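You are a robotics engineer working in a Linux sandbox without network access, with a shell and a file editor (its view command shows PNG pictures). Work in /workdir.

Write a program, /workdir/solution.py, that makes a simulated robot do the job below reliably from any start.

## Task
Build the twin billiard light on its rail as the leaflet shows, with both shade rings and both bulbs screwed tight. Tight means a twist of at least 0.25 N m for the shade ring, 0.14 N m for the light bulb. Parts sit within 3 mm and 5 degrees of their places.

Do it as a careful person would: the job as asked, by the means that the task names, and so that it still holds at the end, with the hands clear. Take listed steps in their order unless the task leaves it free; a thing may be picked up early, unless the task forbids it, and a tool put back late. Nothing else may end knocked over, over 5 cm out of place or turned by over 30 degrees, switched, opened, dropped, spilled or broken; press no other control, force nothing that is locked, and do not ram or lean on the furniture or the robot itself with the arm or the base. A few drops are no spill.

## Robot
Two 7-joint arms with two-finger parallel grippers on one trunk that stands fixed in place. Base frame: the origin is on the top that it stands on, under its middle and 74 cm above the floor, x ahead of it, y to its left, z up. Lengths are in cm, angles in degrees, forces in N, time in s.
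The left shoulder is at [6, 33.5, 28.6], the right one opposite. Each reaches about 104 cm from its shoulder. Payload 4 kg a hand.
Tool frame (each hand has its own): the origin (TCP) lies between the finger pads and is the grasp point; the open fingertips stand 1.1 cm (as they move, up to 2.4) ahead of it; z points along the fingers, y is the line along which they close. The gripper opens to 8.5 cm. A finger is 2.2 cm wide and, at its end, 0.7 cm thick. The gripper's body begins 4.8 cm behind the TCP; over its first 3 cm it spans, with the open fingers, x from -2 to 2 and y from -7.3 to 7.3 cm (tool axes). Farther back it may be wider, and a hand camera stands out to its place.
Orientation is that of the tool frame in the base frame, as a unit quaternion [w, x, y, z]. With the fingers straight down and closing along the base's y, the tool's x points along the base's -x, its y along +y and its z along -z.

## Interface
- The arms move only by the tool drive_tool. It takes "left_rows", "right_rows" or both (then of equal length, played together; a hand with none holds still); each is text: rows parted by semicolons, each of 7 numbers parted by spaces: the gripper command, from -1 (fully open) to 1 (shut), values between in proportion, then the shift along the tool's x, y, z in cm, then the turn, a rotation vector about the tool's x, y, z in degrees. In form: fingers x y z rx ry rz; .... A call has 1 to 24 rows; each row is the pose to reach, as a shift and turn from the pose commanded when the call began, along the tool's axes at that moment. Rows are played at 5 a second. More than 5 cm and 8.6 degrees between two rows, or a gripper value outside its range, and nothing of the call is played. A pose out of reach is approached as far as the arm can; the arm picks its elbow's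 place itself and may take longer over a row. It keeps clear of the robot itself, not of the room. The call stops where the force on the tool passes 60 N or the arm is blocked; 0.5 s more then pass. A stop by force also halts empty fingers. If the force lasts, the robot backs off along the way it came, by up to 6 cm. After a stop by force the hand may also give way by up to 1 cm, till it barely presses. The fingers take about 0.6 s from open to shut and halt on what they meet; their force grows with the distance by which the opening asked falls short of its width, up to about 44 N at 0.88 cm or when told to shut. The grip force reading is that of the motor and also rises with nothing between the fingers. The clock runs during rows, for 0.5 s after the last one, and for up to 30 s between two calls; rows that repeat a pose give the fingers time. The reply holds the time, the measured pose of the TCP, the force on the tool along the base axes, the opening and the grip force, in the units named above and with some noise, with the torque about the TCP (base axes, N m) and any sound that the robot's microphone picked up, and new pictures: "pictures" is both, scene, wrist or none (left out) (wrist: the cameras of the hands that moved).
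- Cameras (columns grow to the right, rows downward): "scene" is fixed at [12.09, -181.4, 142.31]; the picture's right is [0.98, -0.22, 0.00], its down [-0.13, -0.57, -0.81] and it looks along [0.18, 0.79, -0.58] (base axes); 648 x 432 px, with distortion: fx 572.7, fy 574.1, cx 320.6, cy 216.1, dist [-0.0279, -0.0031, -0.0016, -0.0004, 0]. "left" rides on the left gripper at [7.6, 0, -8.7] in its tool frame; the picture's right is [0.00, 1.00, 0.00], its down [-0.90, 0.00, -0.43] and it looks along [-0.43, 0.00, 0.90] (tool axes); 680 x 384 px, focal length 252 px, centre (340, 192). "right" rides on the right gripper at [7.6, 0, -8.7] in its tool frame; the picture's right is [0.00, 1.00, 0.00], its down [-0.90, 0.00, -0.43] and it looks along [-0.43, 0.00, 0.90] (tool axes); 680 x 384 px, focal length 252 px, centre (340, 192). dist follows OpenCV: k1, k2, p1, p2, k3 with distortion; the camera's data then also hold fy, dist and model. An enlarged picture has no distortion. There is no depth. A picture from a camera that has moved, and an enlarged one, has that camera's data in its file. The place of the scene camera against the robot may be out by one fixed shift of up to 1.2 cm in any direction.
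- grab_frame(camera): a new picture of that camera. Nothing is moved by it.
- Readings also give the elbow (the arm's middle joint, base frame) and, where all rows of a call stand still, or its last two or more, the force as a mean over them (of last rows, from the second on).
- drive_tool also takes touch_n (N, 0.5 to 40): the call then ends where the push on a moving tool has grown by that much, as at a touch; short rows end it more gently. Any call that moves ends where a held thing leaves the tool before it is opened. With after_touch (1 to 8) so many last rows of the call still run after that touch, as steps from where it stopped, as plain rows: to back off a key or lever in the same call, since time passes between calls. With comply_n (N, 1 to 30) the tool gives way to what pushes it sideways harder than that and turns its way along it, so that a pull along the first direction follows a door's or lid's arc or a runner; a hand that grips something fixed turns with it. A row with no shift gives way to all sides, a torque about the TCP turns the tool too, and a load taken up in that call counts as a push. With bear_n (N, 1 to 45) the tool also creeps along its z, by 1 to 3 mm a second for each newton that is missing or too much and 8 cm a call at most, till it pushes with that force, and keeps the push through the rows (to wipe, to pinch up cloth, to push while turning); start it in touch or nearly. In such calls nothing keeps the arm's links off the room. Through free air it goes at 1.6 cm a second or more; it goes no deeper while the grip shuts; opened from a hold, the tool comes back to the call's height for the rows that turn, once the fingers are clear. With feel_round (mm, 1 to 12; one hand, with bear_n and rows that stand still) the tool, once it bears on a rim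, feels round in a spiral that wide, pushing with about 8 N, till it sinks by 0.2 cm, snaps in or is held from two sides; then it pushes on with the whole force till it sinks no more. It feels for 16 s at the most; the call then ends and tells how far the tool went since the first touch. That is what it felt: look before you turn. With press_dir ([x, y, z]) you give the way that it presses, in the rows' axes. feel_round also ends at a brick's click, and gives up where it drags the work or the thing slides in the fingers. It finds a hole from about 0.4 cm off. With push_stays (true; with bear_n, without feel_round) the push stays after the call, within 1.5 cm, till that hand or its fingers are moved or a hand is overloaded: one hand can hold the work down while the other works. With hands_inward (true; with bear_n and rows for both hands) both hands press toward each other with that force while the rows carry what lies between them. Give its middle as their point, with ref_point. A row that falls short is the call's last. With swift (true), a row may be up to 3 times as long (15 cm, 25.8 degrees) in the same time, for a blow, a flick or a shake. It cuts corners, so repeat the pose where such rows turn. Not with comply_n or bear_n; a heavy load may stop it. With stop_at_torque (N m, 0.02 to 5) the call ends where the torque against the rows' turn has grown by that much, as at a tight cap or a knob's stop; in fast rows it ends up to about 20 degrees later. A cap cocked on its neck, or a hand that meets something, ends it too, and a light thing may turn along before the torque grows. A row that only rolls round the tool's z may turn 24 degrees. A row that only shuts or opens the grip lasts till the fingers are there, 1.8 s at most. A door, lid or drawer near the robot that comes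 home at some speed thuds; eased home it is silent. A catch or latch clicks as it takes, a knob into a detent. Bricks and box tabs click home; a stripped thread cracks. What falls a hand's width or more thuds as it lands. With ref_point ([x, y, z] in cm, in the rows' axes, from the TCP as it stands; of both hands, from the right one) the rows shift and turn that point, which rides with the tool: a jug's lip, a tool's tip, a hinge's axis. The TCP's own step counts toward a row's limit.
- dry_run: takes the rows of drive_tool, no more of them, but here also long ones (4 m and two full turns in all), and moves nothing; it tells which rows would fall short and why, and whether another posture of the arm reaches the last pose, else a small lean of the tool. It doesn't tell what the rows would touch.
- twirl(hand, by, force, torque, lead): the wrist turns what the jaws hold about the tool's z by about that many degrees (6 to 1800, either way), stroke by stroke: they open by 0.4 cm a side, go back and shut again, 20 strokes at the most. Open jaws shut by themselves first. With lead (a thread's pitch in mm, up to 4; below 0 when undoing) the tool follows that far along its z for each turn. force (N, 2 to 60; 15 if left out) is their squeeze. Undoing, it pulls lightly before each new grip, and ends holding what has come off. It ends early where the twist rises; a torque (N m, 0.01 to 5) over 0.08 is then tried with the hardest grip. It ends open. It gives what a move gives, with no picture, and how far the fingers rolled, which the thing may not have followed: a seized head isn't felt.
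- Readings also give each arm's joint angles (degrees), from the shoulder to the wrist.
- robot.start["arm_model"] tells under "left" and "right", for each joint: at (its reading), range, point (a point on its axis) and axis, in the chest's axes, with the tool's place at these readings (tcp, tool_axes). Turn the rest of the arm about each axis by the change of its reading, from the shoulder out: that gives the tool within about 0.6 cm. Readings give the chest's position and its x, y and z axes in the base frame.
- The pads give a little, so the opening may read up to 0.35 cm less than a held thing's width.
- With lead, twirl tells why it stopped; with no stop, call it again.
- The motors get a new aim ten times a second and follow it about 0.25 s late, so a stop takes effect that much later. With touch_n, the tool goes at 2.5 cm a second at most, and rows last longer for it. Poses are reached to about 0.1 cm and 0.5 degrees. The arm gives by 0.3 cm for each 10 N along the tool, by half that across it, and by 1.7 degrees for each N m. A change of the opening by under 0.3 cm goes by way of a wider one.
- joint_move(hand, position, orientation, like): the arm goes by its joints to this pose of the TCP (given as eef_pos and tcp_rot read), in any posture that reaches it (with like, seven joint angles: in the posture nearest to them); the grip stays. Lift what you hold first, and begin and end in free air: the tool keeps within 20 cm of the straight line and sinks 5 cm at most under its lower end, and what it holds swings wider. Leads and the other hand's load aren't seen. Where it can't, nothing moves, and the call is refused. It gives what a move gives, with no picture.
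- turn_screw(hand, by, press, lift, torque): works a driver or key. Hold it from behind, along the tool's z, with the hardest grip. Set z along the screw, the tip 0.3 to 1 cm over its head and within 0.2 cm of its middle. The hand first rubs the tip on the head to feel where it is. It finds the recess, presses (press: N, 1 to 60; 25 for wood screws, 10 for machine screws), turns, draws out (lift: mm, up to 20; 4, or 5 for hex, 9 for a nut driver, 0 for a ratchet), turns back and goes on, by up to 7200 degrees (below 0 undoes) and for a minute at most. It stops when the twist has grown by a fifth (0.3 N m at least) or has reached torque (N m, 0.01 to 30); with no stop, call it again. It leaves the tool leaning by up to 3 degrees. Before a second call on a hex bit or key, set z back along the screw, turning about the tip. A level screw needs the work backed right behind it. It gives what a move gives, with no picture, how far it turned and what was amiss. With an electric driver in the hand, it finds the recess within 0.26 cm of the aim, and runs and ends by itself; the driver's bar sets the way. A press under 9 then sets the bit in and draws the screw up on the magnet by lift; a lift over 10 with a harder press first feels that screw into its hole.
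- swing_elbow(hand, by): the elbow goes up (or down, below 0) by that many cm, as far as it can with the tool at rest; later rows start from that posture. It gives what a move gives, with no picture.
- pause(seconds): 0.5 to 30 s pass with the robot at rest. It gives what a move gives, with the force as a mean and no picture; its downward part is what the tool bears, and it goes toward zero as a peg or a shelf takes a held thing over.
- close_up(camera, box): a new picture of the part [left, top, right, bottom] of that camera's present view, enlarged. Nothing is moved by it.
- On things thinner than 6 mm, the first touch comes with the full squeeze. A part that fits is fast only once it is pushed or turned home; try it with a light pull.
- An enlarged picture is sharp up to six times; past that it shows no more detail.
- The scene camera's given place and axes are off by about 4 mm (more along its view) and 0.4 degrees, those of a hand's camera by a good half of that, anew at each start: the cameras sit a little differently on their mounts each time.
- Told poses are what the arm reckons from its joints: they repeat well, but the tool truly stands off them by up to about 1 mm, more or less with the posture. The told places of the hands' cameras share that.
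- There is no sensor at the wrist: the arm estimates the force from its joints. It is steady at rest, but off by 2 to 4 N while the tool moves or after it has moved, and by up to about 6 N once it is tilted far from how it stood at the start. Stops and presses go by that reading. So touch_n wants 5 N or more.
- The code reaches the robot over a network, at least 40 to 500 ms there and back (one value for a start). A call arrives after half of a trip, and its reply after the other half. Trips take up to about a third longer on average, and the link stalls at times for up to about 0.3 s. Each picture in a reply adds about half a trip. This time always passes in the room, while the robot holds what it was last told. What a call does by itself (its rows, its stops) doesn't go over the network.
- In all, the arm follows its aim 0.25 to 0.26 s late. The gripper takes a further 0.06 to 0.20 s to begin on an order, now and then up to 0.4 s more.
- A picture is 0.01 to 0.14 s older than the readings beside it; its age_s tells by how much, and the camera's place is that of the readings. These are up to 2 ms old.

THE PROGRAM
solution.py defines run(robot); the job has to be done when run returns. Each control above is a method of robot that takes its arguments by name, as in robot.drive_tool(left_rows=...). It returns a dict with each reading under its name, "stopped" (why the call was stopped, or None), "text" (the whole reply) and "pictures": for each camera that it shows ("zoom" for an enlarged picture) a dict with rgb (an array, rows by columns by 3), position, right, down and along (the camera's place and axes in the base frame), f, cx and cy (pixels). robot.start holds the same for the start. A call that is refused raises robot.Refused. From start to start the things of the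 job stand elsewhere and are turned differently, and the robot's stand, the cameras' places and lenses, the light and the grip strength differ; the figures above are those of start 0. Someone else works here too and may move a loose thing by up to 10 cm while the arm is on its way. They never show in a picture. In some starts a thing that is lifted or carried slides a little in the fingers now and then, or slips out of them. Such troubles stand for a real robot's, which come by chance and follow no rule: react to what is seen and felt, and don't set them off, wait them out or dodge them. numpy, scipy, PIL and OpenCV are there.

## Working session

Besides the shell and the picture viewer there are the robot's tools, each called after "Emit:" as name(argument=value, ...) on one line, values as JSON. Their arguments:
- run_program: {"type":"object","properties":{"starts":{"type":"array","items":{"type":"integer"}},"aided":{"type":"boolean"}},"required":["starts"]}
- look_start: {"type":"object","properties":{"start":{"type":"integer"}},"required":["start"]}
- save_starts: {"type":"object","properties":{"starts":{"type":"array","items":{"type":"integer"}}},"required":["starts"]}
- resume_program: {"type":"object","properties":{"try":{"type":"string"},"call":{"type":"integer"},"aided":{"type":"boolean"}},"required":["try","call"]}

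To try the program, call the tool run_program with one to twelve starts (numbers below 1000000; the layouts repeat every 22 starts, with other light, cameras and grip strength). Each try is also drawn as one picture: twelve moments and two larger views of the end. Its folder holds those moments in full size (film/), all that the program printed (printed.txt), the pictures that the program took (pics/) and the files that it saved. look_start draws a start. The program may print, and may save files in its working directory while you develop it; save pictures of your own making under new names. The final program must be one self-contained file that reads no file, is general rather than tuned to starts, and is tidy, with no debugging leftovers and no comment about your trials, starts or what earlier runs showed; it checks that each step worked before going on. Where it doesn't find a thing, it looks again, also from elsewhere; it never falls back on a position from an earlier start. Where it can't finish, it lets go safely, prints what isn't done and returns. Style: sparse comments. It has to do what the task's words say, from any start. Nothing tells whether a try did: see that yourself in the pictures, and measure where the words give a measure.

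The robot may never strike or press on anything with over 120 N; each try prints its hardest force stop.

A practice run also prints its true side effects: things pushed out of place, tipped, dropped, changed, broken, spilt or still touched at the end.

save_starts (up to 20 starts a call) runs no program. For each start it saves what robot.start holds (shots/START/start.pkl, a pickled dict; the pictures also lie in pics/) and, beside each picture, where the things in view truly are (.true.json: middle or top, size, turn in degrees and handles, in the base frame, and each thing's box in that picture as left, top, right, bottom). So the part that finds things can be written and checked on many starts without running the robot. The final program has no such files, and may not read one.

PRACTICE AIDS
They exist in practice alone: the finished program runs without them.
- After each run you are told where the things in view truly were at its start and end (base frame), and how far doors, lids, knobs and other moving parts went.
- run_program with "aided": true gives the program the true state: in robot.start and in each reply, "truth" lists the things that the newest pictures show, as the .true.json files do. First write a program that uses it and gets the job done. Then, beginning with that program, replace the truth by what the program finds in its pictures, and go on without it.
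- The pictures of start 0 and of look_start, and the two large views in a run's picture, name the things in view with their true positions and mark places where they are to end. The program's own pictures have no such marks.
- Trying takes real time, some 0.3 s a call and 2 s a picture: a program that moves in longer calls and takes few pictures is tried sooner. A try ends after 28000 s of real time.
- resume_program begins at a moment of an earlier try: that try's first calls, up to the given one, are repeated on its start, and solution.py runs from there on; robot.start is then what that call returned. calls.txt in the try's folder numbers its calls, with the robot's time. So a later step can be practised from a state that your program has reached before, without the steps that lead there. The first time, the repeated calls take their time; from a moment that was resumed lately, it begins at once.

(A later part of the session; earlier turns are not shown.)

```bash
cd /workdir && cat src/a_geo.py src/c_view.py
```

```text
"""Builds the twin billiard light: collars, gaskets, shades, washers, rings, bulbs."""
from collections import Counter, namedtuple
from contextlib import suppress
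from dataclasses import dataclass, field
from functools import cached_property
from itertools import combinations, compress, product

import cv2
import numpy as np
from numpy.linalg import norm
from scipy.optimize import least_squares
from scipy.spatial.transform import Rotation

UP = np.array([0.0, 0.0, 1.0])
FLAT = np.array([1.0, 1.0, 0.0])
BOARD_TOP, RAIL_TOP, SOCKET_TOP = 1.7, 4.7, 10.7
SOCKET_SPACING = 25.0
SHADE_FLOOR = 5.5
GLOBE_HEIGHT = 5.55
WRIST_LENGTH = 31.0
GRID = 0.5
GOOD_MATCH = 0.55
PATIENCE = 14

# stock and seat: height of the underside as laid out and when fitted
Shape = namedtuple("Shape", "radius bore height stock seat")
SHAPES = {
    "collar": Shape(2.9, 2.17, 3.8, 1.7, 4.7),
    "gasket": Shape(2.9, 2.05, 0.5, 4.1, 8.5),
    "shade": Shape(10.1, 2.1, 6.0, 1.7, 9.0),
    "washer": Shape(2.9, 2.05, 0.3, 4.1, 9.2),
    "ring": Shape(2.7, 2.08, 1.4, 1.7, 9.5),
    "bulb": Shape(2.27, 0.0, 7.8, 2.1, 8.3),
    "socket": Shape(2.0, 1.36, 6.0, 4.7, 4.7),
    "holder": Shape(2.4, 0.0, 2.6, 1.7, 1.7),
}
ORDER = ("collar", "gasket", "shade", "washer", "ring", "bulb")
REVERSIBLE = ("collar", "gasket", "washer", "ring")
Thread = namedtuple("Thread", "start lead torque")
THREADS = {"ring": Thread(10.5, 2.5, 0.42), "bulb": Thread(9.35, 3.6, 0.28)}
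# Height that a part's underside is lowered to, and under which it may be let go.
INSERTION = {"collar": (4.6, 9.5), "gasket": (10.55, 11.1), "shade": (8.9, 10.2), "washer": (9.9, 10.45),
             "ring": (10.3, 10.8), "bulb": (9.1, 9.9)}
# Rounds of overviews: arm, bearing and distance from its shoulder, lean.
SURVEYS = ([(1, -10, 72, 20), (1, -30, 55, 20), (0, 0, 33, 0), (0, 25, 55, 20), (0, 45, 45, 10)],
           [(0, -15, 55, 20), (0, 30, 72, 20), (1, -45, 45, 10), (1, -25, 65, 10), (1, 10, 55, 20)],
           [(1, -15, 45, 25), (1, -45, 65, 20), (0, 15, 40, 10), (0, 50, 60, 20), (0, 5, 65, 20)])
# Yaw, lean and the socket's place in the tool frame.
CALIBRATION_POSES = ((0, 20, (2, 6, 14)), (-45, 0, (3, -6, 14)), (-90, 0, (0, 0, 5)), (0, 20, (0, 0, 5)),
                     (45, 0, (5, 4, 5)), (90, 0, (0, 0, 5)), (90, 0, (0, 0, 14)))


@dataclass(eq=False)
class Thing:
    kind: str
    foot: np.ndarray
    axis: np.ndarray = field(default_factory=UP.copy)

    @property
    def shape(self):
        return SHAPES[self.kind]

    @property
    def middle(self):
        return self.at(GLOBE_HEIGHT if self.kind == "bulb" else self.shape.height / 2)

    def at(self, height):
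        return self.foot + height * self.axis

    def circle(self, radius, height, count):
        a = unit(np.cross(self.axis, [0.6, 0.8, 0.0]))
        t = np.linspace(0, 2 * np.pi, count, endpoint=False)[:, None]
        return self.at(height) + radius * (np.cos(t) * a + np.sin(t) * np.cross(self.axis, a))

    def hoops(self, margin=0.0):
        radius, height = self.shape.radius, self.shape.height
        profile = {"shade": [(2.1, 0), (SHADE_FLOOR, 0), (7.8, 3), (radius, height)],
                   "bulb": [(1.3, 0.25), (1.45, 2.4), (radius, GLOBE_HEIGHT), (1.8, 6.9), (0.7, 7.7)]}
        return np.array([self.circle(r + margin, h, 32 if radius > 5 else 16)
                         for r, h in profile.get(self.kind, [(radius, 0), (radius, height)])])

    def outline(self, margin=0.0):
        return self.hoops(margin).reshape(-1, 3)

    def move_to(self, other):
        self.foot, self.axis = other.foot, other.axis
        if self.kind in REVERSIBLE and self.axis[2] < 0:
            self.foot, self.axis = self.at(self.shape.height), -self.axis

    def distance(self, points):
        h = (points - self.foot) @ self.axis
        r = np.sqrt(np.maximum(((points - self.foot) ** 2).sum(-1) - h ** 2, 0))
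        radius, height = self.shape.radius, self.shape.height
        if self.kind == "shade":
            # The wall counts as thick, so that no path slips through it between two samples.
            inward, upward = unit([height, radius - SHADE_FLOOR])
            over = np.minimum(h, upward * h - inward * (r - SHADE_FLOOR))
            return np.maximum.reduce([over - 0.2, -over - 1.6, r - radius, h - height])
        if self.kind == "bulb":
            return np.minimum(np.hypot(r, h - GLOBE_HEIGHT) - radius, np.maximum.reduce([r - 1.4, h - 4, -h]))
        return np.maximum.reduce([r - radius, h - height, -h])


class Trouble(Exception):
    """A step went wrong and may be tried anew."""


class Lost(Exception):
    """The job can't be finished."""


def unit(v):
    v = np.asarray(v, float)
    return v / np.maximum(norm(v, axis=-1, keepdims=True), 1e-12)


def from_rotvec(v):
    return Rotation.from_rotvec(v, degrees=True).as_matrix()


def rotvec(R):
    return Rotation.from_matrix(R).as_rotvec(degrees=True)


def turn(axis, degrees):
    return from_rotvec(unit(axis) * degrees)


def tilt(axis):
    return float(np.degrees(np.arccos(np.clip(axis[2], -1, 1))))


def righting(axis):
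    return turn(np.cross(axis, UP), tilt(axis))


def apart(a, b):
    return float(norm((a - b) * FLAT))


def heading(degrees):
    return np.array([np.cos(np.radians(degrees)), np.sin(np.radians(degrees)), 0.0])


def bearing(v):
    return float(np.degrees(np.arctan2(v[1], v[0])))


def level(p, z):
    return np.array([p[0], p[1], z])


def grid(centre, radius):
    steps = np.arange(-radius, radius + GRID, GRID)
    return np.stack([*np.meshgrid(steps, steps, indexing="ij"), np.zeros((len(steps),) * 2)], -1) + centre * FLAT


def tool_axes(yaw, lean=0.0):
    """Fingers down, camera on the side `yaw`; `lean` swings the fingertips to that side."""
    x = heading(yaw)
    return np.column_stack([x, np.cross(-UP, x), -UP]) @ turn([0, 1, 0], lean)


class Kinematics:
    def __init__(self, start, side):
        model = start["arm_model"][side]
        origin, axes = np.array(start["chest position"]), np.array(start["chest axes"])
        self.at = np.array(model["at"])
        self.low, self.high = np.array(model["range"]).T
        self.points = origin + np.array(model["point"]) @ axes
        self.axes = np.array(model["axis"]) @ axes
        self.tcp = origin + np.array(model["tcp"]) @ axes
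        self.tool = (np.array(model["tool_axes"]) @ axes).T
        self.shoulder = self.points[1]
        self.roll_sense = np.sign(self.axes[6] @ self.tool[:, 2])

    def forward(self, q):
        R, t, points, axes = np.eye(3), np.zeros(3), [], []
        for point, axis, step in zip(self.points, self.axes, from_rotvec(self.axes * (q - self.at)[:, None])):
            points.append(R @ point + t)
            axes.append(R @ axis)
            t = t + R @ (point - step @ point)
            R = R @ step
        return R @ self.tcp + t, R @ self.tool, np.array(points), np.array(axes)

    def solve(self, p, R):
        """Joint angles with the elbow on top, or None out of reach."""
        wrist = p - WRIST_LENGTH * R[:, 2] - self.shoulder
        q = np.array([bearing(wrist) * np.sign(self.axes[0, 2]), 30, 0, 80, 0, 70, 0.0])
        free = [0, 1, 3, 4, 5, 6]
        for _ in range(30):
            tcp, tool, points, axes = self.forward(q)
            miss = np.r_[p - tcp, 30 * np.radians(rotvec(R @ tool.T))]
            if norm(miss) < 0.02:
                q = (q + 180) % 360 - 180
                return q if np.all((q > self.low + 1) & (q < self.high - 1)) else None
            J = np.hstack([np.cross(axes, tcp - points), 30 * axes]).T[:, free]
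            step = np.degrees(np.linalg.solve(J.T @ J + 0.5 * np.eye(6), J.T @ miss))
            q[free] += step * min(1.0, 25 / np.abs(step).max())
            q[3] = max(q[3], 3.0)
        return None

    def strain(self, p, R):
        """Cost of a pose: a low elbow, a folded or stretched arm and a wound wrist count."""
        q = self.solve(p, R)
        if q is None:
            return np.inf
        excess = np.array([(q[1] - 58) / 5, (q[3] - 138) / 4, (35 - q[3]) / 8, (abs(q[5]) - 100) / 6,
                           (20 - abs(q[5])) / 8, (abs(q[4]) - 90) / 20, (abs(q[6]) - 100) / 25])
        return float(np.sum(np.maximum(excess, 0) ** 2) + abs(q[6]) / 150)


# Circular edges as (radius, height, seen): all round, on the near wall, also from below, or through the bore.
EDGES = {
    "collar": [(2.91, 3.8, "all"), (2.18, 3.8, "all"), (2.06, 3.68, "all"), (2.05, 0.1, "bore"),
               (2.88, 2.57, "wall"), (2.88, 1.21, "wall"), (2.91, 0.05, "wall")],
    "gasket": [(2.89, 0.5, "all"), (2.05, 0.5, "all"), (2.89, 0.0, "wall"), (2.05, 0.0, "bore")],
    "shade": [(10.12, 5.85, "all"), (9.72, 5.85, "all"), (5.5, 0.22, "bore"), (2.03, 0.22, "bore")],
    "washer": [(2.9, 0.3, "all"), (2.05, 0.3, "all"), (2.9, 0.0, "wall"), (2.05, 0.0, "bore")],
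    "ring": [(2.66, 1.4, "all"), (2.13, 1.4, "all"), (2.03, 1.28, "all"), (2.66, 0.0, "wall"), (2.04, 0.1, "bore")],
    "bulb": [(1.28, 0.25, "base"), (1.3, 1.0, "wall"), (1.3, 1.6, "wall"), (1.35, 2.3, "wall")],
    "socket": [(1.36, 5.8, "all"), (1.51, 6.0, "all"), (1.85, 6.0, "all"), (2.0, 5.85, "all")],
}
# Straight stretches of the side, from one (radius, height) to another.
FLANKS = {"collar": [((2.9, 0.3), (2.9, 3.5))], "bulb": [((1.3, 0.4), (1.3, 2.2)), ((1.44, 2.5), (2.02, 4.5))]}
FACES = {"collar": (2.5, 2.8), "shade": (9.2, 5.6), "socket": (0.9, 5.8)}
DIRECTIONS = 12


def ramp(x, low, high):
    return np.clip((x - low) / (high - low), 0, 1)


def dot(a, b):
    return np.einsum("...i,...i", a, b)[..., None]


class View:
    def __init__(self, picture, mount):
        self.picture = picture
        axes = np.column_stack([picture["right"], picture["down"], picture["along"]])
        self.eye = np.asarray(picture["position"]) + axes @ mount[:3]
        self.axes = axes @ from_rotvec(mount[3:])
        self.f = picture["f"]
        self.middle = np.array([picture["cx"], picture["cy"]]) - 0.5
        # How far each pixel sees before something known is in the way.
        self.range = np.zeros(picture["rgb"].shape[:2], np.float32)
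        self.range[2:-2, 2:-2] = np.inf
        self.maps = {}

    def project(self, points):
        d = (points - self.eye) @ self.axes
        return self.middle + self.f * d[..., :2] / np.maximum(d[..., 2:], 0.5)

    def pixels(self, points):
        """Rows and columns of the points, and whether they can be seen."""
        u, v = np.moveaxis(np.rint(self.project(points)).astype(int), -1, 0)
        at = np.clip(v, 0, self.range.shape[0] - 1), np.clip(u, 0, self.range.shape[1] - 1)
        return at, abs(self.depth(points)) < self.range[at]

    def depth(self, points):
        return (points - self.eye) @ self.axes[:, 2]

    def hide(self, points):
        cv2.fillConvexPoly(self.range, cv2.convexHull(np.rint(self.project(points)).astype(np.int32)), 0)

    def block(self, things):
        facets = [np.stack([h[1:], h[:-1], np.roll(h[:-1], 1, 1), np.roll(h[1:], 1, 1)], 2).reshape(-1, 4, 3)
                  for h in (thing.hoops() for thing in things)]
        facets = np.vstack(facets)
        corners, depths = np.rint(self.project(facets)).astype(np.int32), self.depth(facets)
        drawn = np.full_like(self.range, np.inf)
        for i in np.argsort(-depths.max(1)):
            if depths[i].min() > 1:
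                cv2.fillConvexPoly(drawn, corners[i], float(min(depths[i].max(), depths[i].min() + 2) + 0.8))
        self.range = np.minimum(self.range, drawn)
        return self

    @cached_property
    def channels(self):
        """Logarithms of the brightness, of red over green and of green over blue."""
        grain = float(np.clip(self.f / 500, 0.7, 1.5))
        log = np.log(cv2.GaussianBlur(np.asarray(self.picture["rgb"], np.float32), (0, 0), grain) + 8)
        return np.dstack([log.mean(2), log[..., 0] - log[..., 1], log[..., 1] - log[..., 2]])

    def colour(self, kind):
        if kind not in self.maps:
            light, red, yellow = np.moveaxis(self.channels, -1, 0)
            if kind == "gasket":
                match = ramp(red - yellow, 0.1, 0.35)
            elif kind == "washer":
                match = ramp(yellow - red, 0.28, 0.45) * ramp(red, 0.42, 0.32)
            elif kind == "socket":
                match = ramp(yellow + red, 0.65, 1.0) * ramp(yellow - red, -0.1, 0.1)
            elif kind == "collar":
                glints = cv2.dilate(light, np.ones((int(self.f / 12),) * 2))
                match = ramp(yellow + red, 0.5, 0.33) * ramp(glints, 4.2, 4.6)
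            else:
                match = ramp(yellow + red, 0.5, 0.33) * ramp(light, 3.9, 4.3)
            self.maps[kind] = match
        return self.maps[kind]

    def edges(self, slack):
        """How clearly an edge runs in each direction within `slack` pixels of each pixel."""
        slack = min((0, 1, 2, 3, 5, 7, 10, 14, 20), key=lambda s: abs(s - slack))
        if 0 not in self.maps:
            gx, gy = (cv2.Sobel(self.channels, cv2.CV_32F, i, 1 - i, scale=1 / 8) for i in (1, 0))
            a, b = (gy * gy - gx * gx).sum(2), -2 * (gx * gy).sum(2)
            strength, angle = np.sqrt(np.hypot(a, b)), np.arctan2(b, a) / 2
            crest = (strength / np.maximum(cv2.dilate(strength, np.ones((3, 3))), 1e-6)) ** 2
            strength = crest * strength ** 2 / (strength ** 2 + max(0.008, 3 * np.percentile(strength, 30)) ** 2)
            steps = np.arange(DIRECTIONS, dtype=np.float32) * np.float32(np.pi / DIRECTIONS)
            self.maps[0] = (255 * strength * np.square(np.cos(angle - steps[:, None, None])) ** 5).astype(np.uint8)
        if slack not in self.maps:
            disc = cv2.getStructuringElement(cv2.MORPH_ELLIPSE, (2 * slack + 1,) * 2)
            self.maps[slack] = np.array([cv2.blur(cv2.dilate(m, disc), (slack + 1 | 1,) * 2) for m in self.maps[0]])
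        return self.maps[slack]


def contours(kind, feet, axes, eye, count):
    """For many poses: outline points, their tangents, whether they show, and points on the face."""
    shape = SHAPES[kind]
    feet, axes = feet[:, None], axes[:, None]
    if kind in REVERSIBLE:
        under = dot(eye - feet, axes) < shape.height / 2
        feet, axes = feet + under * shape.height * axes, np.where(under, -axes, axes)
    rise = dot(eye - feet, axes)
    u = unit(eye - feet - rise * axes)
    v, away = np.cross(axes, u), dot(eye - feet, u)
    phi = ((np.arange(count) + 0.5) * 2 * np.pi / count)[:, None]
    out, along = np.cos(phi) * u + np.sin(phi) * v, np.cos(phi) * v - np.sin(phi) * u
    pieces = []
    for radius, height, seen in EDGES[kind]:
        shows = np.ones_like(out[..., :1], bool)
        if seen in ("wall", "base"):
            shows = (away * np.cos(phi) > radius) | (seen == "base") & (rise < 0)
        elif seen == "bore":
            share = (shape.height - height) / np.maximum(rise - height, 0.01)
            mouth = shape.radius - 0.5 if kind == "shade" else radius
            shows = norm((1 - share) * radius * out + share * away * u, axis=-1, keepdims=True) < mouth
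        pieces.append((feet + height * axes + radius * out, along, shows))
    for (low, high), side in product(FLANKS.get(kind, []), (-1, 1)):
        radii, heights = np.linspace(low, high, count // 5).T[..., None]
        flare = (high[0] - low[0]) / (high[1] - low[1])
        cosine = np.clip((low[0] + flare * (rise - low[1])) / np.maximum(away, 0.01), -1, 1)
        normal = cosine * u + side * np.sqrt(1 - cosine ** 2) * v
        points = feet + heights * axes + radii * normal
        pieces.append((points, axes + flare * normal + 0 * points, abs(cosine) + 0 * radii < 1))
    points, tangents, shows = (np.concatenate(x, 1) for x in zip(*pieces))
    if kind != "bulb":
        radius, height = FACES.get(kind, ((shape.radius + shape.bore) / 2, shape.height))
        return points, tangents, shows[..., 0], feet + height * axes + radius * out
    globe = feet + GLOBE_HEIGHT * axes
    beside = norm(np.cross(unit(points - eye), globe - eye), axis=-1, keepdims=True) > shape.radius
    shows &= beside | (rise < 0)
    sight, sine = unit(eye - globe), np.minimum(shape.radius / norm(eye - globe, axis=-1, keepdims=True), 1)
    middle = globe + shape.radius * sine * sight
    disc = shape.radius * np.sqrt(1 - sine ** 2) * (np.cos(phi) * np.cross(v, sight) + np.sin(phi) * v)
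    off_neck = dot(middle + disc - globe, axes) > -0.9
    return (np.concatenate([points, middle + disc], 1), np.concatenate([tangents, np.cross(sight, disc)], 1),
            np.concatenate([shows, off_neck], 1)[..., 0], middle + 0.7 * disc)


def rate(kind, feet, axes, view, slack, count):
    """For many poses, shares of the outline: found within `slack` cm, in sight, and facing the camera."""
    edges = view.edges(slack * view.f / max(6.0, np.median(view.depth(feet))))
    results = []
    for i in range(0, len(feet), 500):
        points, tangents, shows, face = contours(kind, feet[i:i + 500], axes[i:i + 500], view.eye, count)
        d = view.project(points + 0.01 * tangents) - view.project(points)
        direction = np.rint(np.arctan2(d[..., 1], d[..., 0]) * DIRECTIONS / np.pi).astype(int) % DIRECTIONS
        (at, seen), (on_face, face_seen) = view.pixels(points), view.pixels(face)
        colour = ((view.colour(kind)[on_face] * face_seen).sum(1) + 0.01) / (face_seen.sum(1) + 0.02)
        found = (edges[(direction, *at)] * (shows & seen)).mean(1) / 255 * ramp(colour, -0.1, 0.8)
        results.append([found, (shows & seen).mean(1), shows.mean(1)])
    return np.hstack(results)


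def match(thing, views, slack=0.08):
    """The share of its outline that shows as it should."""
    found, seen, facing = sum(rate(thing.kind, thing.foot[None], thing.axis[None], view, max(slack, 25 / view.f), 56)
                              for view in views)[:, 0]
    return float(found / max(seen, 0.6 * facing / np.sqrt(len(views))))


def evidence(kind, feet, axes, views, slack=0.04, count=56):
    """How much more of the outline shows than would by chance."""
    found, seen, _ = np.mean([rate(kind, np.array(feet), np.array(axes), view, slack, count) for view in views], 0)
    return found - 0.3 * seen


def advantage(thing, other, views):
    return np.subtract(*evidence(thing.kind, [thing.foot, other.foot], [thing.axis, other.axis], views))


def refine(thing, views, shift, lift=0.0, lean=0.0, rounds=12):
    """The best pose within about `shift` cm sideways, `lift` cm up or down and `lean` degrees, and its match."""
    random = np.random.default_rng(0)
    pivot = {"bulb": GLOBE_HEIGHT, "shade": 0.0}.get(thing.kind, thing.shape.height)
    sideways = (thing.circle(1, 0, 4) - thing.foot)[:2]
    spread = np.array([shift, shift, lift, np.radians(lean), np.radians(lean)]) * 0.6

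    def poses(x):
        axes = unit(thing.axis + (x * spread)[:, 3:] @ sideways)
        return thing.at(pivot) + (x * spread)[:, :3] - pivot * axes, axes

    best, scatter = np.zeros((1, 5)), np.eye(5)
    for i, slack in enumerate(np.geomspace(np.clip(shift / 3, 0.08, 0.3), 0.015, rounds)):
        count = (200 + 200 * bool(lift) + 200 * bool(lean)) * (int(3 + 0.6 * shift * lean) if i == 0 else 1)
        x = np.vstack([best, random.choice(best, count) + random.multivariate_normal(np.zeros(5), scatter, count)])
        merit = evidence(thing.kind, *poses(x), views, slack, 24 if i < rounds / 2 else 56)
        best = x[np.argsort(0.0015 * (x ** 2).sum(1) - merit)[:24]]
        scatter = 0.7 * np.cov(best.T) + 0.15 * scatter
    feet, axes = poses(best[:6].mean(0, keepdims=True))
    found = Thing(thing.kind, feet[0], axes[0])
    return found, match(found, views)


def detect(kind, feet, axes, views, count, lift=0.0, lean=0.0):
    """The likeliest of many poses, refined and best first, with their matches."""
    shape = SHAPES[kind]
    middles = feet + axes * (0.7 if kind in ("bulb", "socket") else 0.5) * shape.height
    alive, sightings, merit = np.ones(len(feet), bool), np.zeros(len(feet)), np.zeros(len(feet))
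    for view in views:
        size = int(3 * shape.radius * view.f / np.percentile(norm(middles - view.eye, axis=1), 20)) | 1
        at, seen = view.pixels(middles)
        coloured = cv2.blur(view.colour(kind), (size, size))[at] > 0.02
        merit -= 0.06 * (seen & ~coloured)
        sightings += seen & coloured
    for view in views:
        alive &= (merit > -0.1) & (sightings > 0)
        if alive.any():
            found, seen, _ = rate(kind, feet[alive], axes[alive], view, 0.3, 32 if kind == "shade" else 16)
            merit[alive] += np.maximum(found - 0.4 * seen, -0.07)
    results = []
    while len(results) < count and merit.max() > 0:
        i = merit.argmax()
        rough = Thing(kind, feet[i], axes[i])
        showing = [view for view in views if view.pixels(rough.outline())[1].mean() > 0.25] or views
        nearest = sorted(showing, key=lambda view: apart(view.eye, feet[i]))[:4 if lift else 2]
        found, score = refine(rough, nearest, 0.6, lift, lean, rounds=7)
        results.append((len(nearest) * evidence(kind, [found.foot], [found.axis], nearest, 0.1)[0], found, score))
        merit[(norm(middles - middles[i], axis=1) < 0.6 * shape.radius) & (axes @ axes[i] > 0.75)] = 0
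    return [result[1:] for result in sorted(results, key=lambda result: -result[0])]
```

```bash
cd /workdir && cat src/d_arm.py
```

```text
def finger_reach(opening):
    return float(np.interp(opening, [2.2, 4.4, 5.8, 7.0, 8.5], [2.42, 2.22, 2.0, 1.68, 1.1]))


def hand_points(opening):
    """Points on the outside of the fingers, the gripper, its camera and the wrist (tool frame)."""
    half, tip = opening / 2, finger_reach(opening)
    fingers = [(1.1, half, tip), (1.1, half + 0.75, tip), (1.1, half + 1.25, tip - 1), (1.1, half + 1.6, tip - 3),
               (1.4, half + 3.1, tip - 4.3), (1.9, half / 2 + 5.1, tip - 6.3), (1.9, 6.9, -7.8), (2.0, 2.0, -4.8)]
    housings = [(-5.4, 1.7, -8.1), (-5.4, 1.7, -12.2), (6.5, 1.3, -9.0), (9.0, 1.3, -8.0), (9.8, 1.3, -10.3),
                (3.5, 4.6, -13.5), (7.3, 4.6, -13.5), (7.3, 1.5, -13.5), (7.3, 4.6, -16.3)]
    points = [(x, side * y, z) for x, y, z in fingers + [(-x, y, z) for x, y, z in fingers] + housings for side in (-1, 1)]
    return np.array(points + [level(4.0 * heading(a), -z) for a in range(0, 360, 45) for z in range(10, 31, 5)])


def hide_hand(view, p, R, gap):
    half, tip = gap / 2, finger_reach(gap)
    pad = [(1.15, half, tip), (1.15, half + 0.8, tip), (1.15, half, tip - 4), (1.4, half + 1.5, tip - 3)]
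    link = [(1.4, half, tip - 3), (1.6, half + 2.4, tip - 3.5), (2.0, half + 3.5, tip - 6), (2.0, 1.0, -6.0)]
    for side in (-1, 1):
        for piece in (pad, link):
            view.hide(p + np.array([(i * x, side * y, z) for x, y, z in piece for i in (-1, 1)]) @ R.T)
    view.hide(p + np.array([(x, y, -4.8) for x in (-9, 2) for y in (-9, 9)]) @ R.T)


class Arm:
    def __init__(self, robot, side):
        self.robot, self.side = robot, side
        self.kin = Kinematics(robot.start, side)
        self.take(robot.start)
        self.opening = 8.5
        self.mount = np.zeros(6)
        picture = self.picture()
        self.lens = dict(picture, position=(picture["position"] - self.p) @ self.R,
                         **{k: picture[k] @ self.R for k in ("right", "down", "along")})

    def take(self, reply):
        def reading(name):
            return np.array(reply[f"{self.side}_{name}"], float)
        self.p, self.q, self.elbow = reading("eef_pos"), reading("joint angles"), reading("elbow")
        self.R = Rotation.from_quat(np.roll(reading("tcp_rot"), -1)).as_matrix()
        self.gap, self.squeeze = float(reading("finger_gap")), float(reading("finger_force"))
        return reply["stopped"]

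    def outward(self, p):
        return bearing(p - self.kin.shoulder)

    def may_face(self, p, R):
        """False where the camera would have to point back at the arm."""
        return R[:, 1] @ heading(self.outward(p) - 90) > -0.55

    def rest_pose(self):
        yaw = 12 if self.side == "left" else -12
        return level(self.kin.shoulder + 42 * heading(yaw), 38), tool_axes(yaw)

    def route(self, p, R, bow):
        """Poses from here to there, bowed by that share toward an easy distance from the shoulder."""
        q = self.kin.solve(p, R)
        if q is None:
            raise Trouble(f"a pose is out of the {self.side} arm's reach")
        # The wrist can't turn without end, so it sets which way round the hand goes.
        swing = self.kin.roll_sense * (self.q[6] - q[6]) + self.outward(p) - self.outward(self.p)
        swing += rotvec(turn(UP, -swing) @ R @ self.R.T)[2]
        remainder = rotvec(self.R.T @ turn(UP, -swing) @ R)
        shares = np.linspace(0, 1, 2 + int(max(apart(p, self.p) / 2.5, abs(swing) / 6, norm(remainder) / 6)))
        way = self.p + np.outer(shares, p - self.p)
        axes = np.array([turn(UP, s * swing) @ self.R @ from_rotvec(s * remainder) for s in shares])
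        out = (way - WRIST_LENGTH * axes[:, :, 2] - self.kin.shoulder) * FLAT
        return way + bow * np.sin(np.pi * shares)[:, None] * (42 * unit(out) - out), axes

    def play(self, rows, **options):
        fingers = np.clip(1 - self.opening / 4.25, -1, 1)
        text = ";".join(" ".join(f"{v:.4f}" for v in (fingers, *row)) for row in rows)
        return self.take(self.robot.drive_tool(**{self.side + "_rows": text}, **options))

    def fingers(self, opening):
        self.opening = opening
        self.play([np.zeros(6)])

    def go(self, *poses, step=4.0, rest=0, **options):
        """Straight lines through the poses; returns why it stopped short, or None."""
        path, p0, R0 = [], self.p, self.R
        for p, R in poses:
            swing = rotvec(R0.T @ R)
            n = max(1, int(np.ceil(max(norm(p - p0) / step, norm(swing) / 7))))
            path += [(p0 + (p - p0) * s, R0 @ from_rotvec(swing * s)) for s in np.arange(1, n + 1) / n]
            p0, R0 = p, R
        path += path[-1:] * rest
        for i in range(0, len(path), 24):
            leg = path[i:i + 24]
            stopped = self.play([np.r_[(p - self.p) @ self.R, rotvec(self.R.T @ R)] for p, R in leg], **options)
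            if stopped or norm(self.p - leg[-1][0]) > 0.9 or norm(rotvec(self.R.T @ leg[-1][1])) > 1.5:
                return stopped or "it fell short"
        return None

    def move(self, *poses, **options):
        stopped = self.go(*poses, **options)
        if stopped:
            raise Trouble(f"the {self.side} arm stopped: {stopped}")

    def settle(self, p, R):
        for _ in range(3):
            self.move((p, R), step=1.5, rest=1)
            if norm(self.p - p) < 0.04:
                break

    def touch(self, p, R, step=0.5, force=9):
        """Feels its way to the pose; true if it met something first."""
        return bool(self.go((p, R), step=step, touch_n=force))

    def reposture(self, p, R):
        orientation = np.roll(Rotation.from_matrix(R).as_quat(), 1)
        self.take(self.robot.joint_move(hand=self.side, position=p.tolist(), orientation=orientation.tolist(),
                                        like=self.kin.solve(p, R).tolist()))

    def raise_elbow(self):
        q = self.kin.solve(self.p, self.R)
        sag = 0 if q is None else self.kin.forward(q)[2][3, 2] - self.elbow[2]
        if sag > 1.5:
            self.take(self.robot.swing_elbow(hand=self.side, by=float(sag)))

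    def picture(self):
        return self.robot.grab_frame(camera=self.side)["pictures"][self.side]

    def look(self, points=None):
        """A new view from the hand, enlarged round the points if some are given."""
        size = np.array(self.lens["rgb"].shape[1::-1])
        low, high = 0 * size, size
        if points is not None:
            camera = dict(self.lens, position=self.p + self.R @ self.lens["position"],
                          **{k: self.R @ self.lens[k] for k in ("right", "down", "along")})
            uv = View(camera, self.mount).project(points)
            low, high = np.clip(uv.min(0), 0, size), np.clip(uv.max(0), 0, size)
        if np.all((high - low > 20) & (high - low < 0.9 * size)):
            box = [int(v) for v in (*low, *high)]
            view = View(self.robot.close_up(camera=self.side, box=box)["pictures"]["zoom"], self.mount)
        else:
            view = View(self.picture(), self.mount)
        hide_hand(view, self.p, self.R, self.gap)
        NOTE("look", self, None, view)
        return view

    def calibrate(self, sightings):
        """Fits the camera's mount to (view, point) sightings of one point at a known height; returns that point."""
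        marks = [(view.picture, (point - view.eye) @ view.axes) for view, point in sightings]

        def misses(x):
            result = [x[:3] / 0.3, x[3:6] / 0.25, [(x[8] - SOCKET_TOP) / 0.04]]
            for picture, seen in marks:
                view = View(picture, x[:6])
                miss = (x[6:] - view.eye) @ view.axes - seen
                result.append((miss - 0.75 * (miss @ unit(seen)) * unit(seen)) / 0.025)
            return np.concatenate(result)

        x = least_squares(misses, np.r_[self.mount, sightings[0][1]], loss="soft_l1", f_scale=2.0).x
        LOG("calibrated", self.side, x, np.abs(misses(x)[7:]).max().round(1))
        self.mount = x[:6]
        return x[6:]


class Bench:
    """What stands where."""

    def __init__(self, sockets, parts):
        self.sockets, self.parts = sockets, parts
        spots = [t.foot for t in parts if t.foot[2] > BOARD_TOP + 0.3]
        a, b = (t.foot for t in parts if t.kind == "bulb")
        spots += [(a + b) / 2] if apart(a, b) < 10 else []
        self.holders = [Thing("holder", level(spot, BOARD_TOP)) for spot in spots]
        self.front = np.mean([t.foot for t in parts], 0)

    def rail(self):
        """The rail's middle, its direction and the direction from it to the row of parts."""
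        a, b = (s.foot for s in self.sockets)
        middle, along = (a + b) / 2 * FLAT, unit((b - a) * FLAT)
        across = np.cross(along, UP)
        return middle, along, across * np.sign(across @ (self.front - middle))

    def on_rail_axes(self, points):
        middle, along, across = self.rail()
        return (points - middle) @ along, (points - middle) @ across, points[..., 2]

    def ground(self, points):
        u, v, _ = self.on_rail_axes(points)
        return BOARD_TOP * ((abs(u) < 46.3) & (abs(v - 5.4) < 16.8))

    def distance(self, points, without=()):
        u, v, z = self.on_rail_axes(points)
        rail = np.maximum.reduce([abs(u) - 22, abs(v) - 3.6, z - RAIL_TOP])
        leaflet = np.maximum(0.93 * (v + 12 + 0.4 * z), z - 27)
        d = np.minimum(rail, leaflet)
        low, high = points.reshape(-1, 3).min(0), points.reshape(-1, 3).max(0)
        for thing in self.sockets + self.parts + self.holders:
            if thing not in without and norm(np.clip(thing.middle, low, high) - thing.middle) < thing.shape.radius + 9:
                d = np.minimum(d, thing.distance(points))
        return d

    def crowding(self, hands, without):
        """Cost of how near things are to sets of hand points; fingertips may come right down to the ground."""
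        over_ground = hands[..., 2] - self.ground(hands)
        over_ground = np.where(hand_points(0)[:, 2] > 2, 20 * over_ground + 2, 3 * over_ground)
        room = np.minimum(self.distance(hands, without), over_ground).min(-1)
        return np.maximum(2 - room, 0) ** 2 + 30 * np.maximum(0.3 - room, 0) + 200 * np.maximum(-room, 0)

    def hides(self, thing, eye):
        ray = thing.middle + np.arange(2, 20, 0.8)[:, None] * unit(eye - thing.middle)
        return self.distance(ray, [t for t in self.parts if t.kind == thing.kind]).min() < -0.3

    def stack(self, socket):
        return [t for t in self.parts if apart(t.foot, socket.foot) < 0.6 and t.foot[2] < SOCKET_TOP]

    def shift_socket(self, socket, found):
        shift = (found.foot - socket.foot) * FLAT
        for thing in self.stack(socket) + [socket]:
            thing.foot = thing.foot + shift

    def level_off(self, part):
        """Takes a part that is seen nearly flat on the table, board or rail as lying just so."""
        for height in (0.0, BOARD_TOP, RAIL_TOP, part.shape.stock):
            if tilt(part.axis) < (3 if part.kind == "shade" else 8) and abs(part.foot[2] - height) < 0.3:
                part.move_to(Thing(part.kind, level(part.middle, height)))

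    def resting_poses(self, part, centre, radius):
        """Feet and axes in which a fallen part may lie round a place."""
        cells = grid(centre, radius + 11)
        heights = np.arange(0, 16, 0.4)
        solid = self.distance(cells[:, :, None] + heights[:, None] * UP, [part]) < 0.1
        relief = np.maximum((solid * heights).max(2), self.ground(cells))
        rows, columns = np.nonzero((norm(cells - centre * FLAT, axis=2) < radius) & (self.on_rail_axes(cells)[1] > -16))
        feet, axes = [], []
        for lean in {"shade": range(0, 41, 8), "bulb": (0, 20, 40, 60, 80, 100, 120)}.get(part.kind, range(0, 91, 15)):
            steps = 40 if part.kind == "shade" else 18
            for yaw in np.linspace(0, 360, 1 + int(steps * np.sin(np.radians(lean))), endpoint=False):
                model = Thing(part.kind, np.zeros(3), turn(heading(yaw), lean) @ UP)
                points = model.outline(-0.15) - model.middle
                i, j = np.rint(points[:, :2].T / GRID).astype(int)
                spots = cells[rows, columns]
                low = self.ground(spots + points[points[:, 2].argmin()]) - points[:, 2].min()
                perched = (relief[rows[:, None] + i, columns[:, None] + j] - points[:, 2]).max(1)
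                middles = np.vstack([spots + np.outer(low, UP), (spots + np.outer(perched, UP))[perched > low + 0.5]])
                feet.append(middles - model.middle)
                axes.append(model.axis + 0 * middles)
        return np.vstack(feet), np.vstack(axes)

    def others(self, part):
        return [t for t in self.sockets + self.parts if t is not part]

    def has_room_for(self, found, part):
        """False for a pose that only mirrors something else on the bench."""
        others = self.others(part)
        if any(norm(t.middle - found.middle) < (1.0 if t.kind == part.kind else 0.2) for t in others):
            return False
        return all(t.distance(found.outline(-0.4)).min() > -0.6 for t in others)
```

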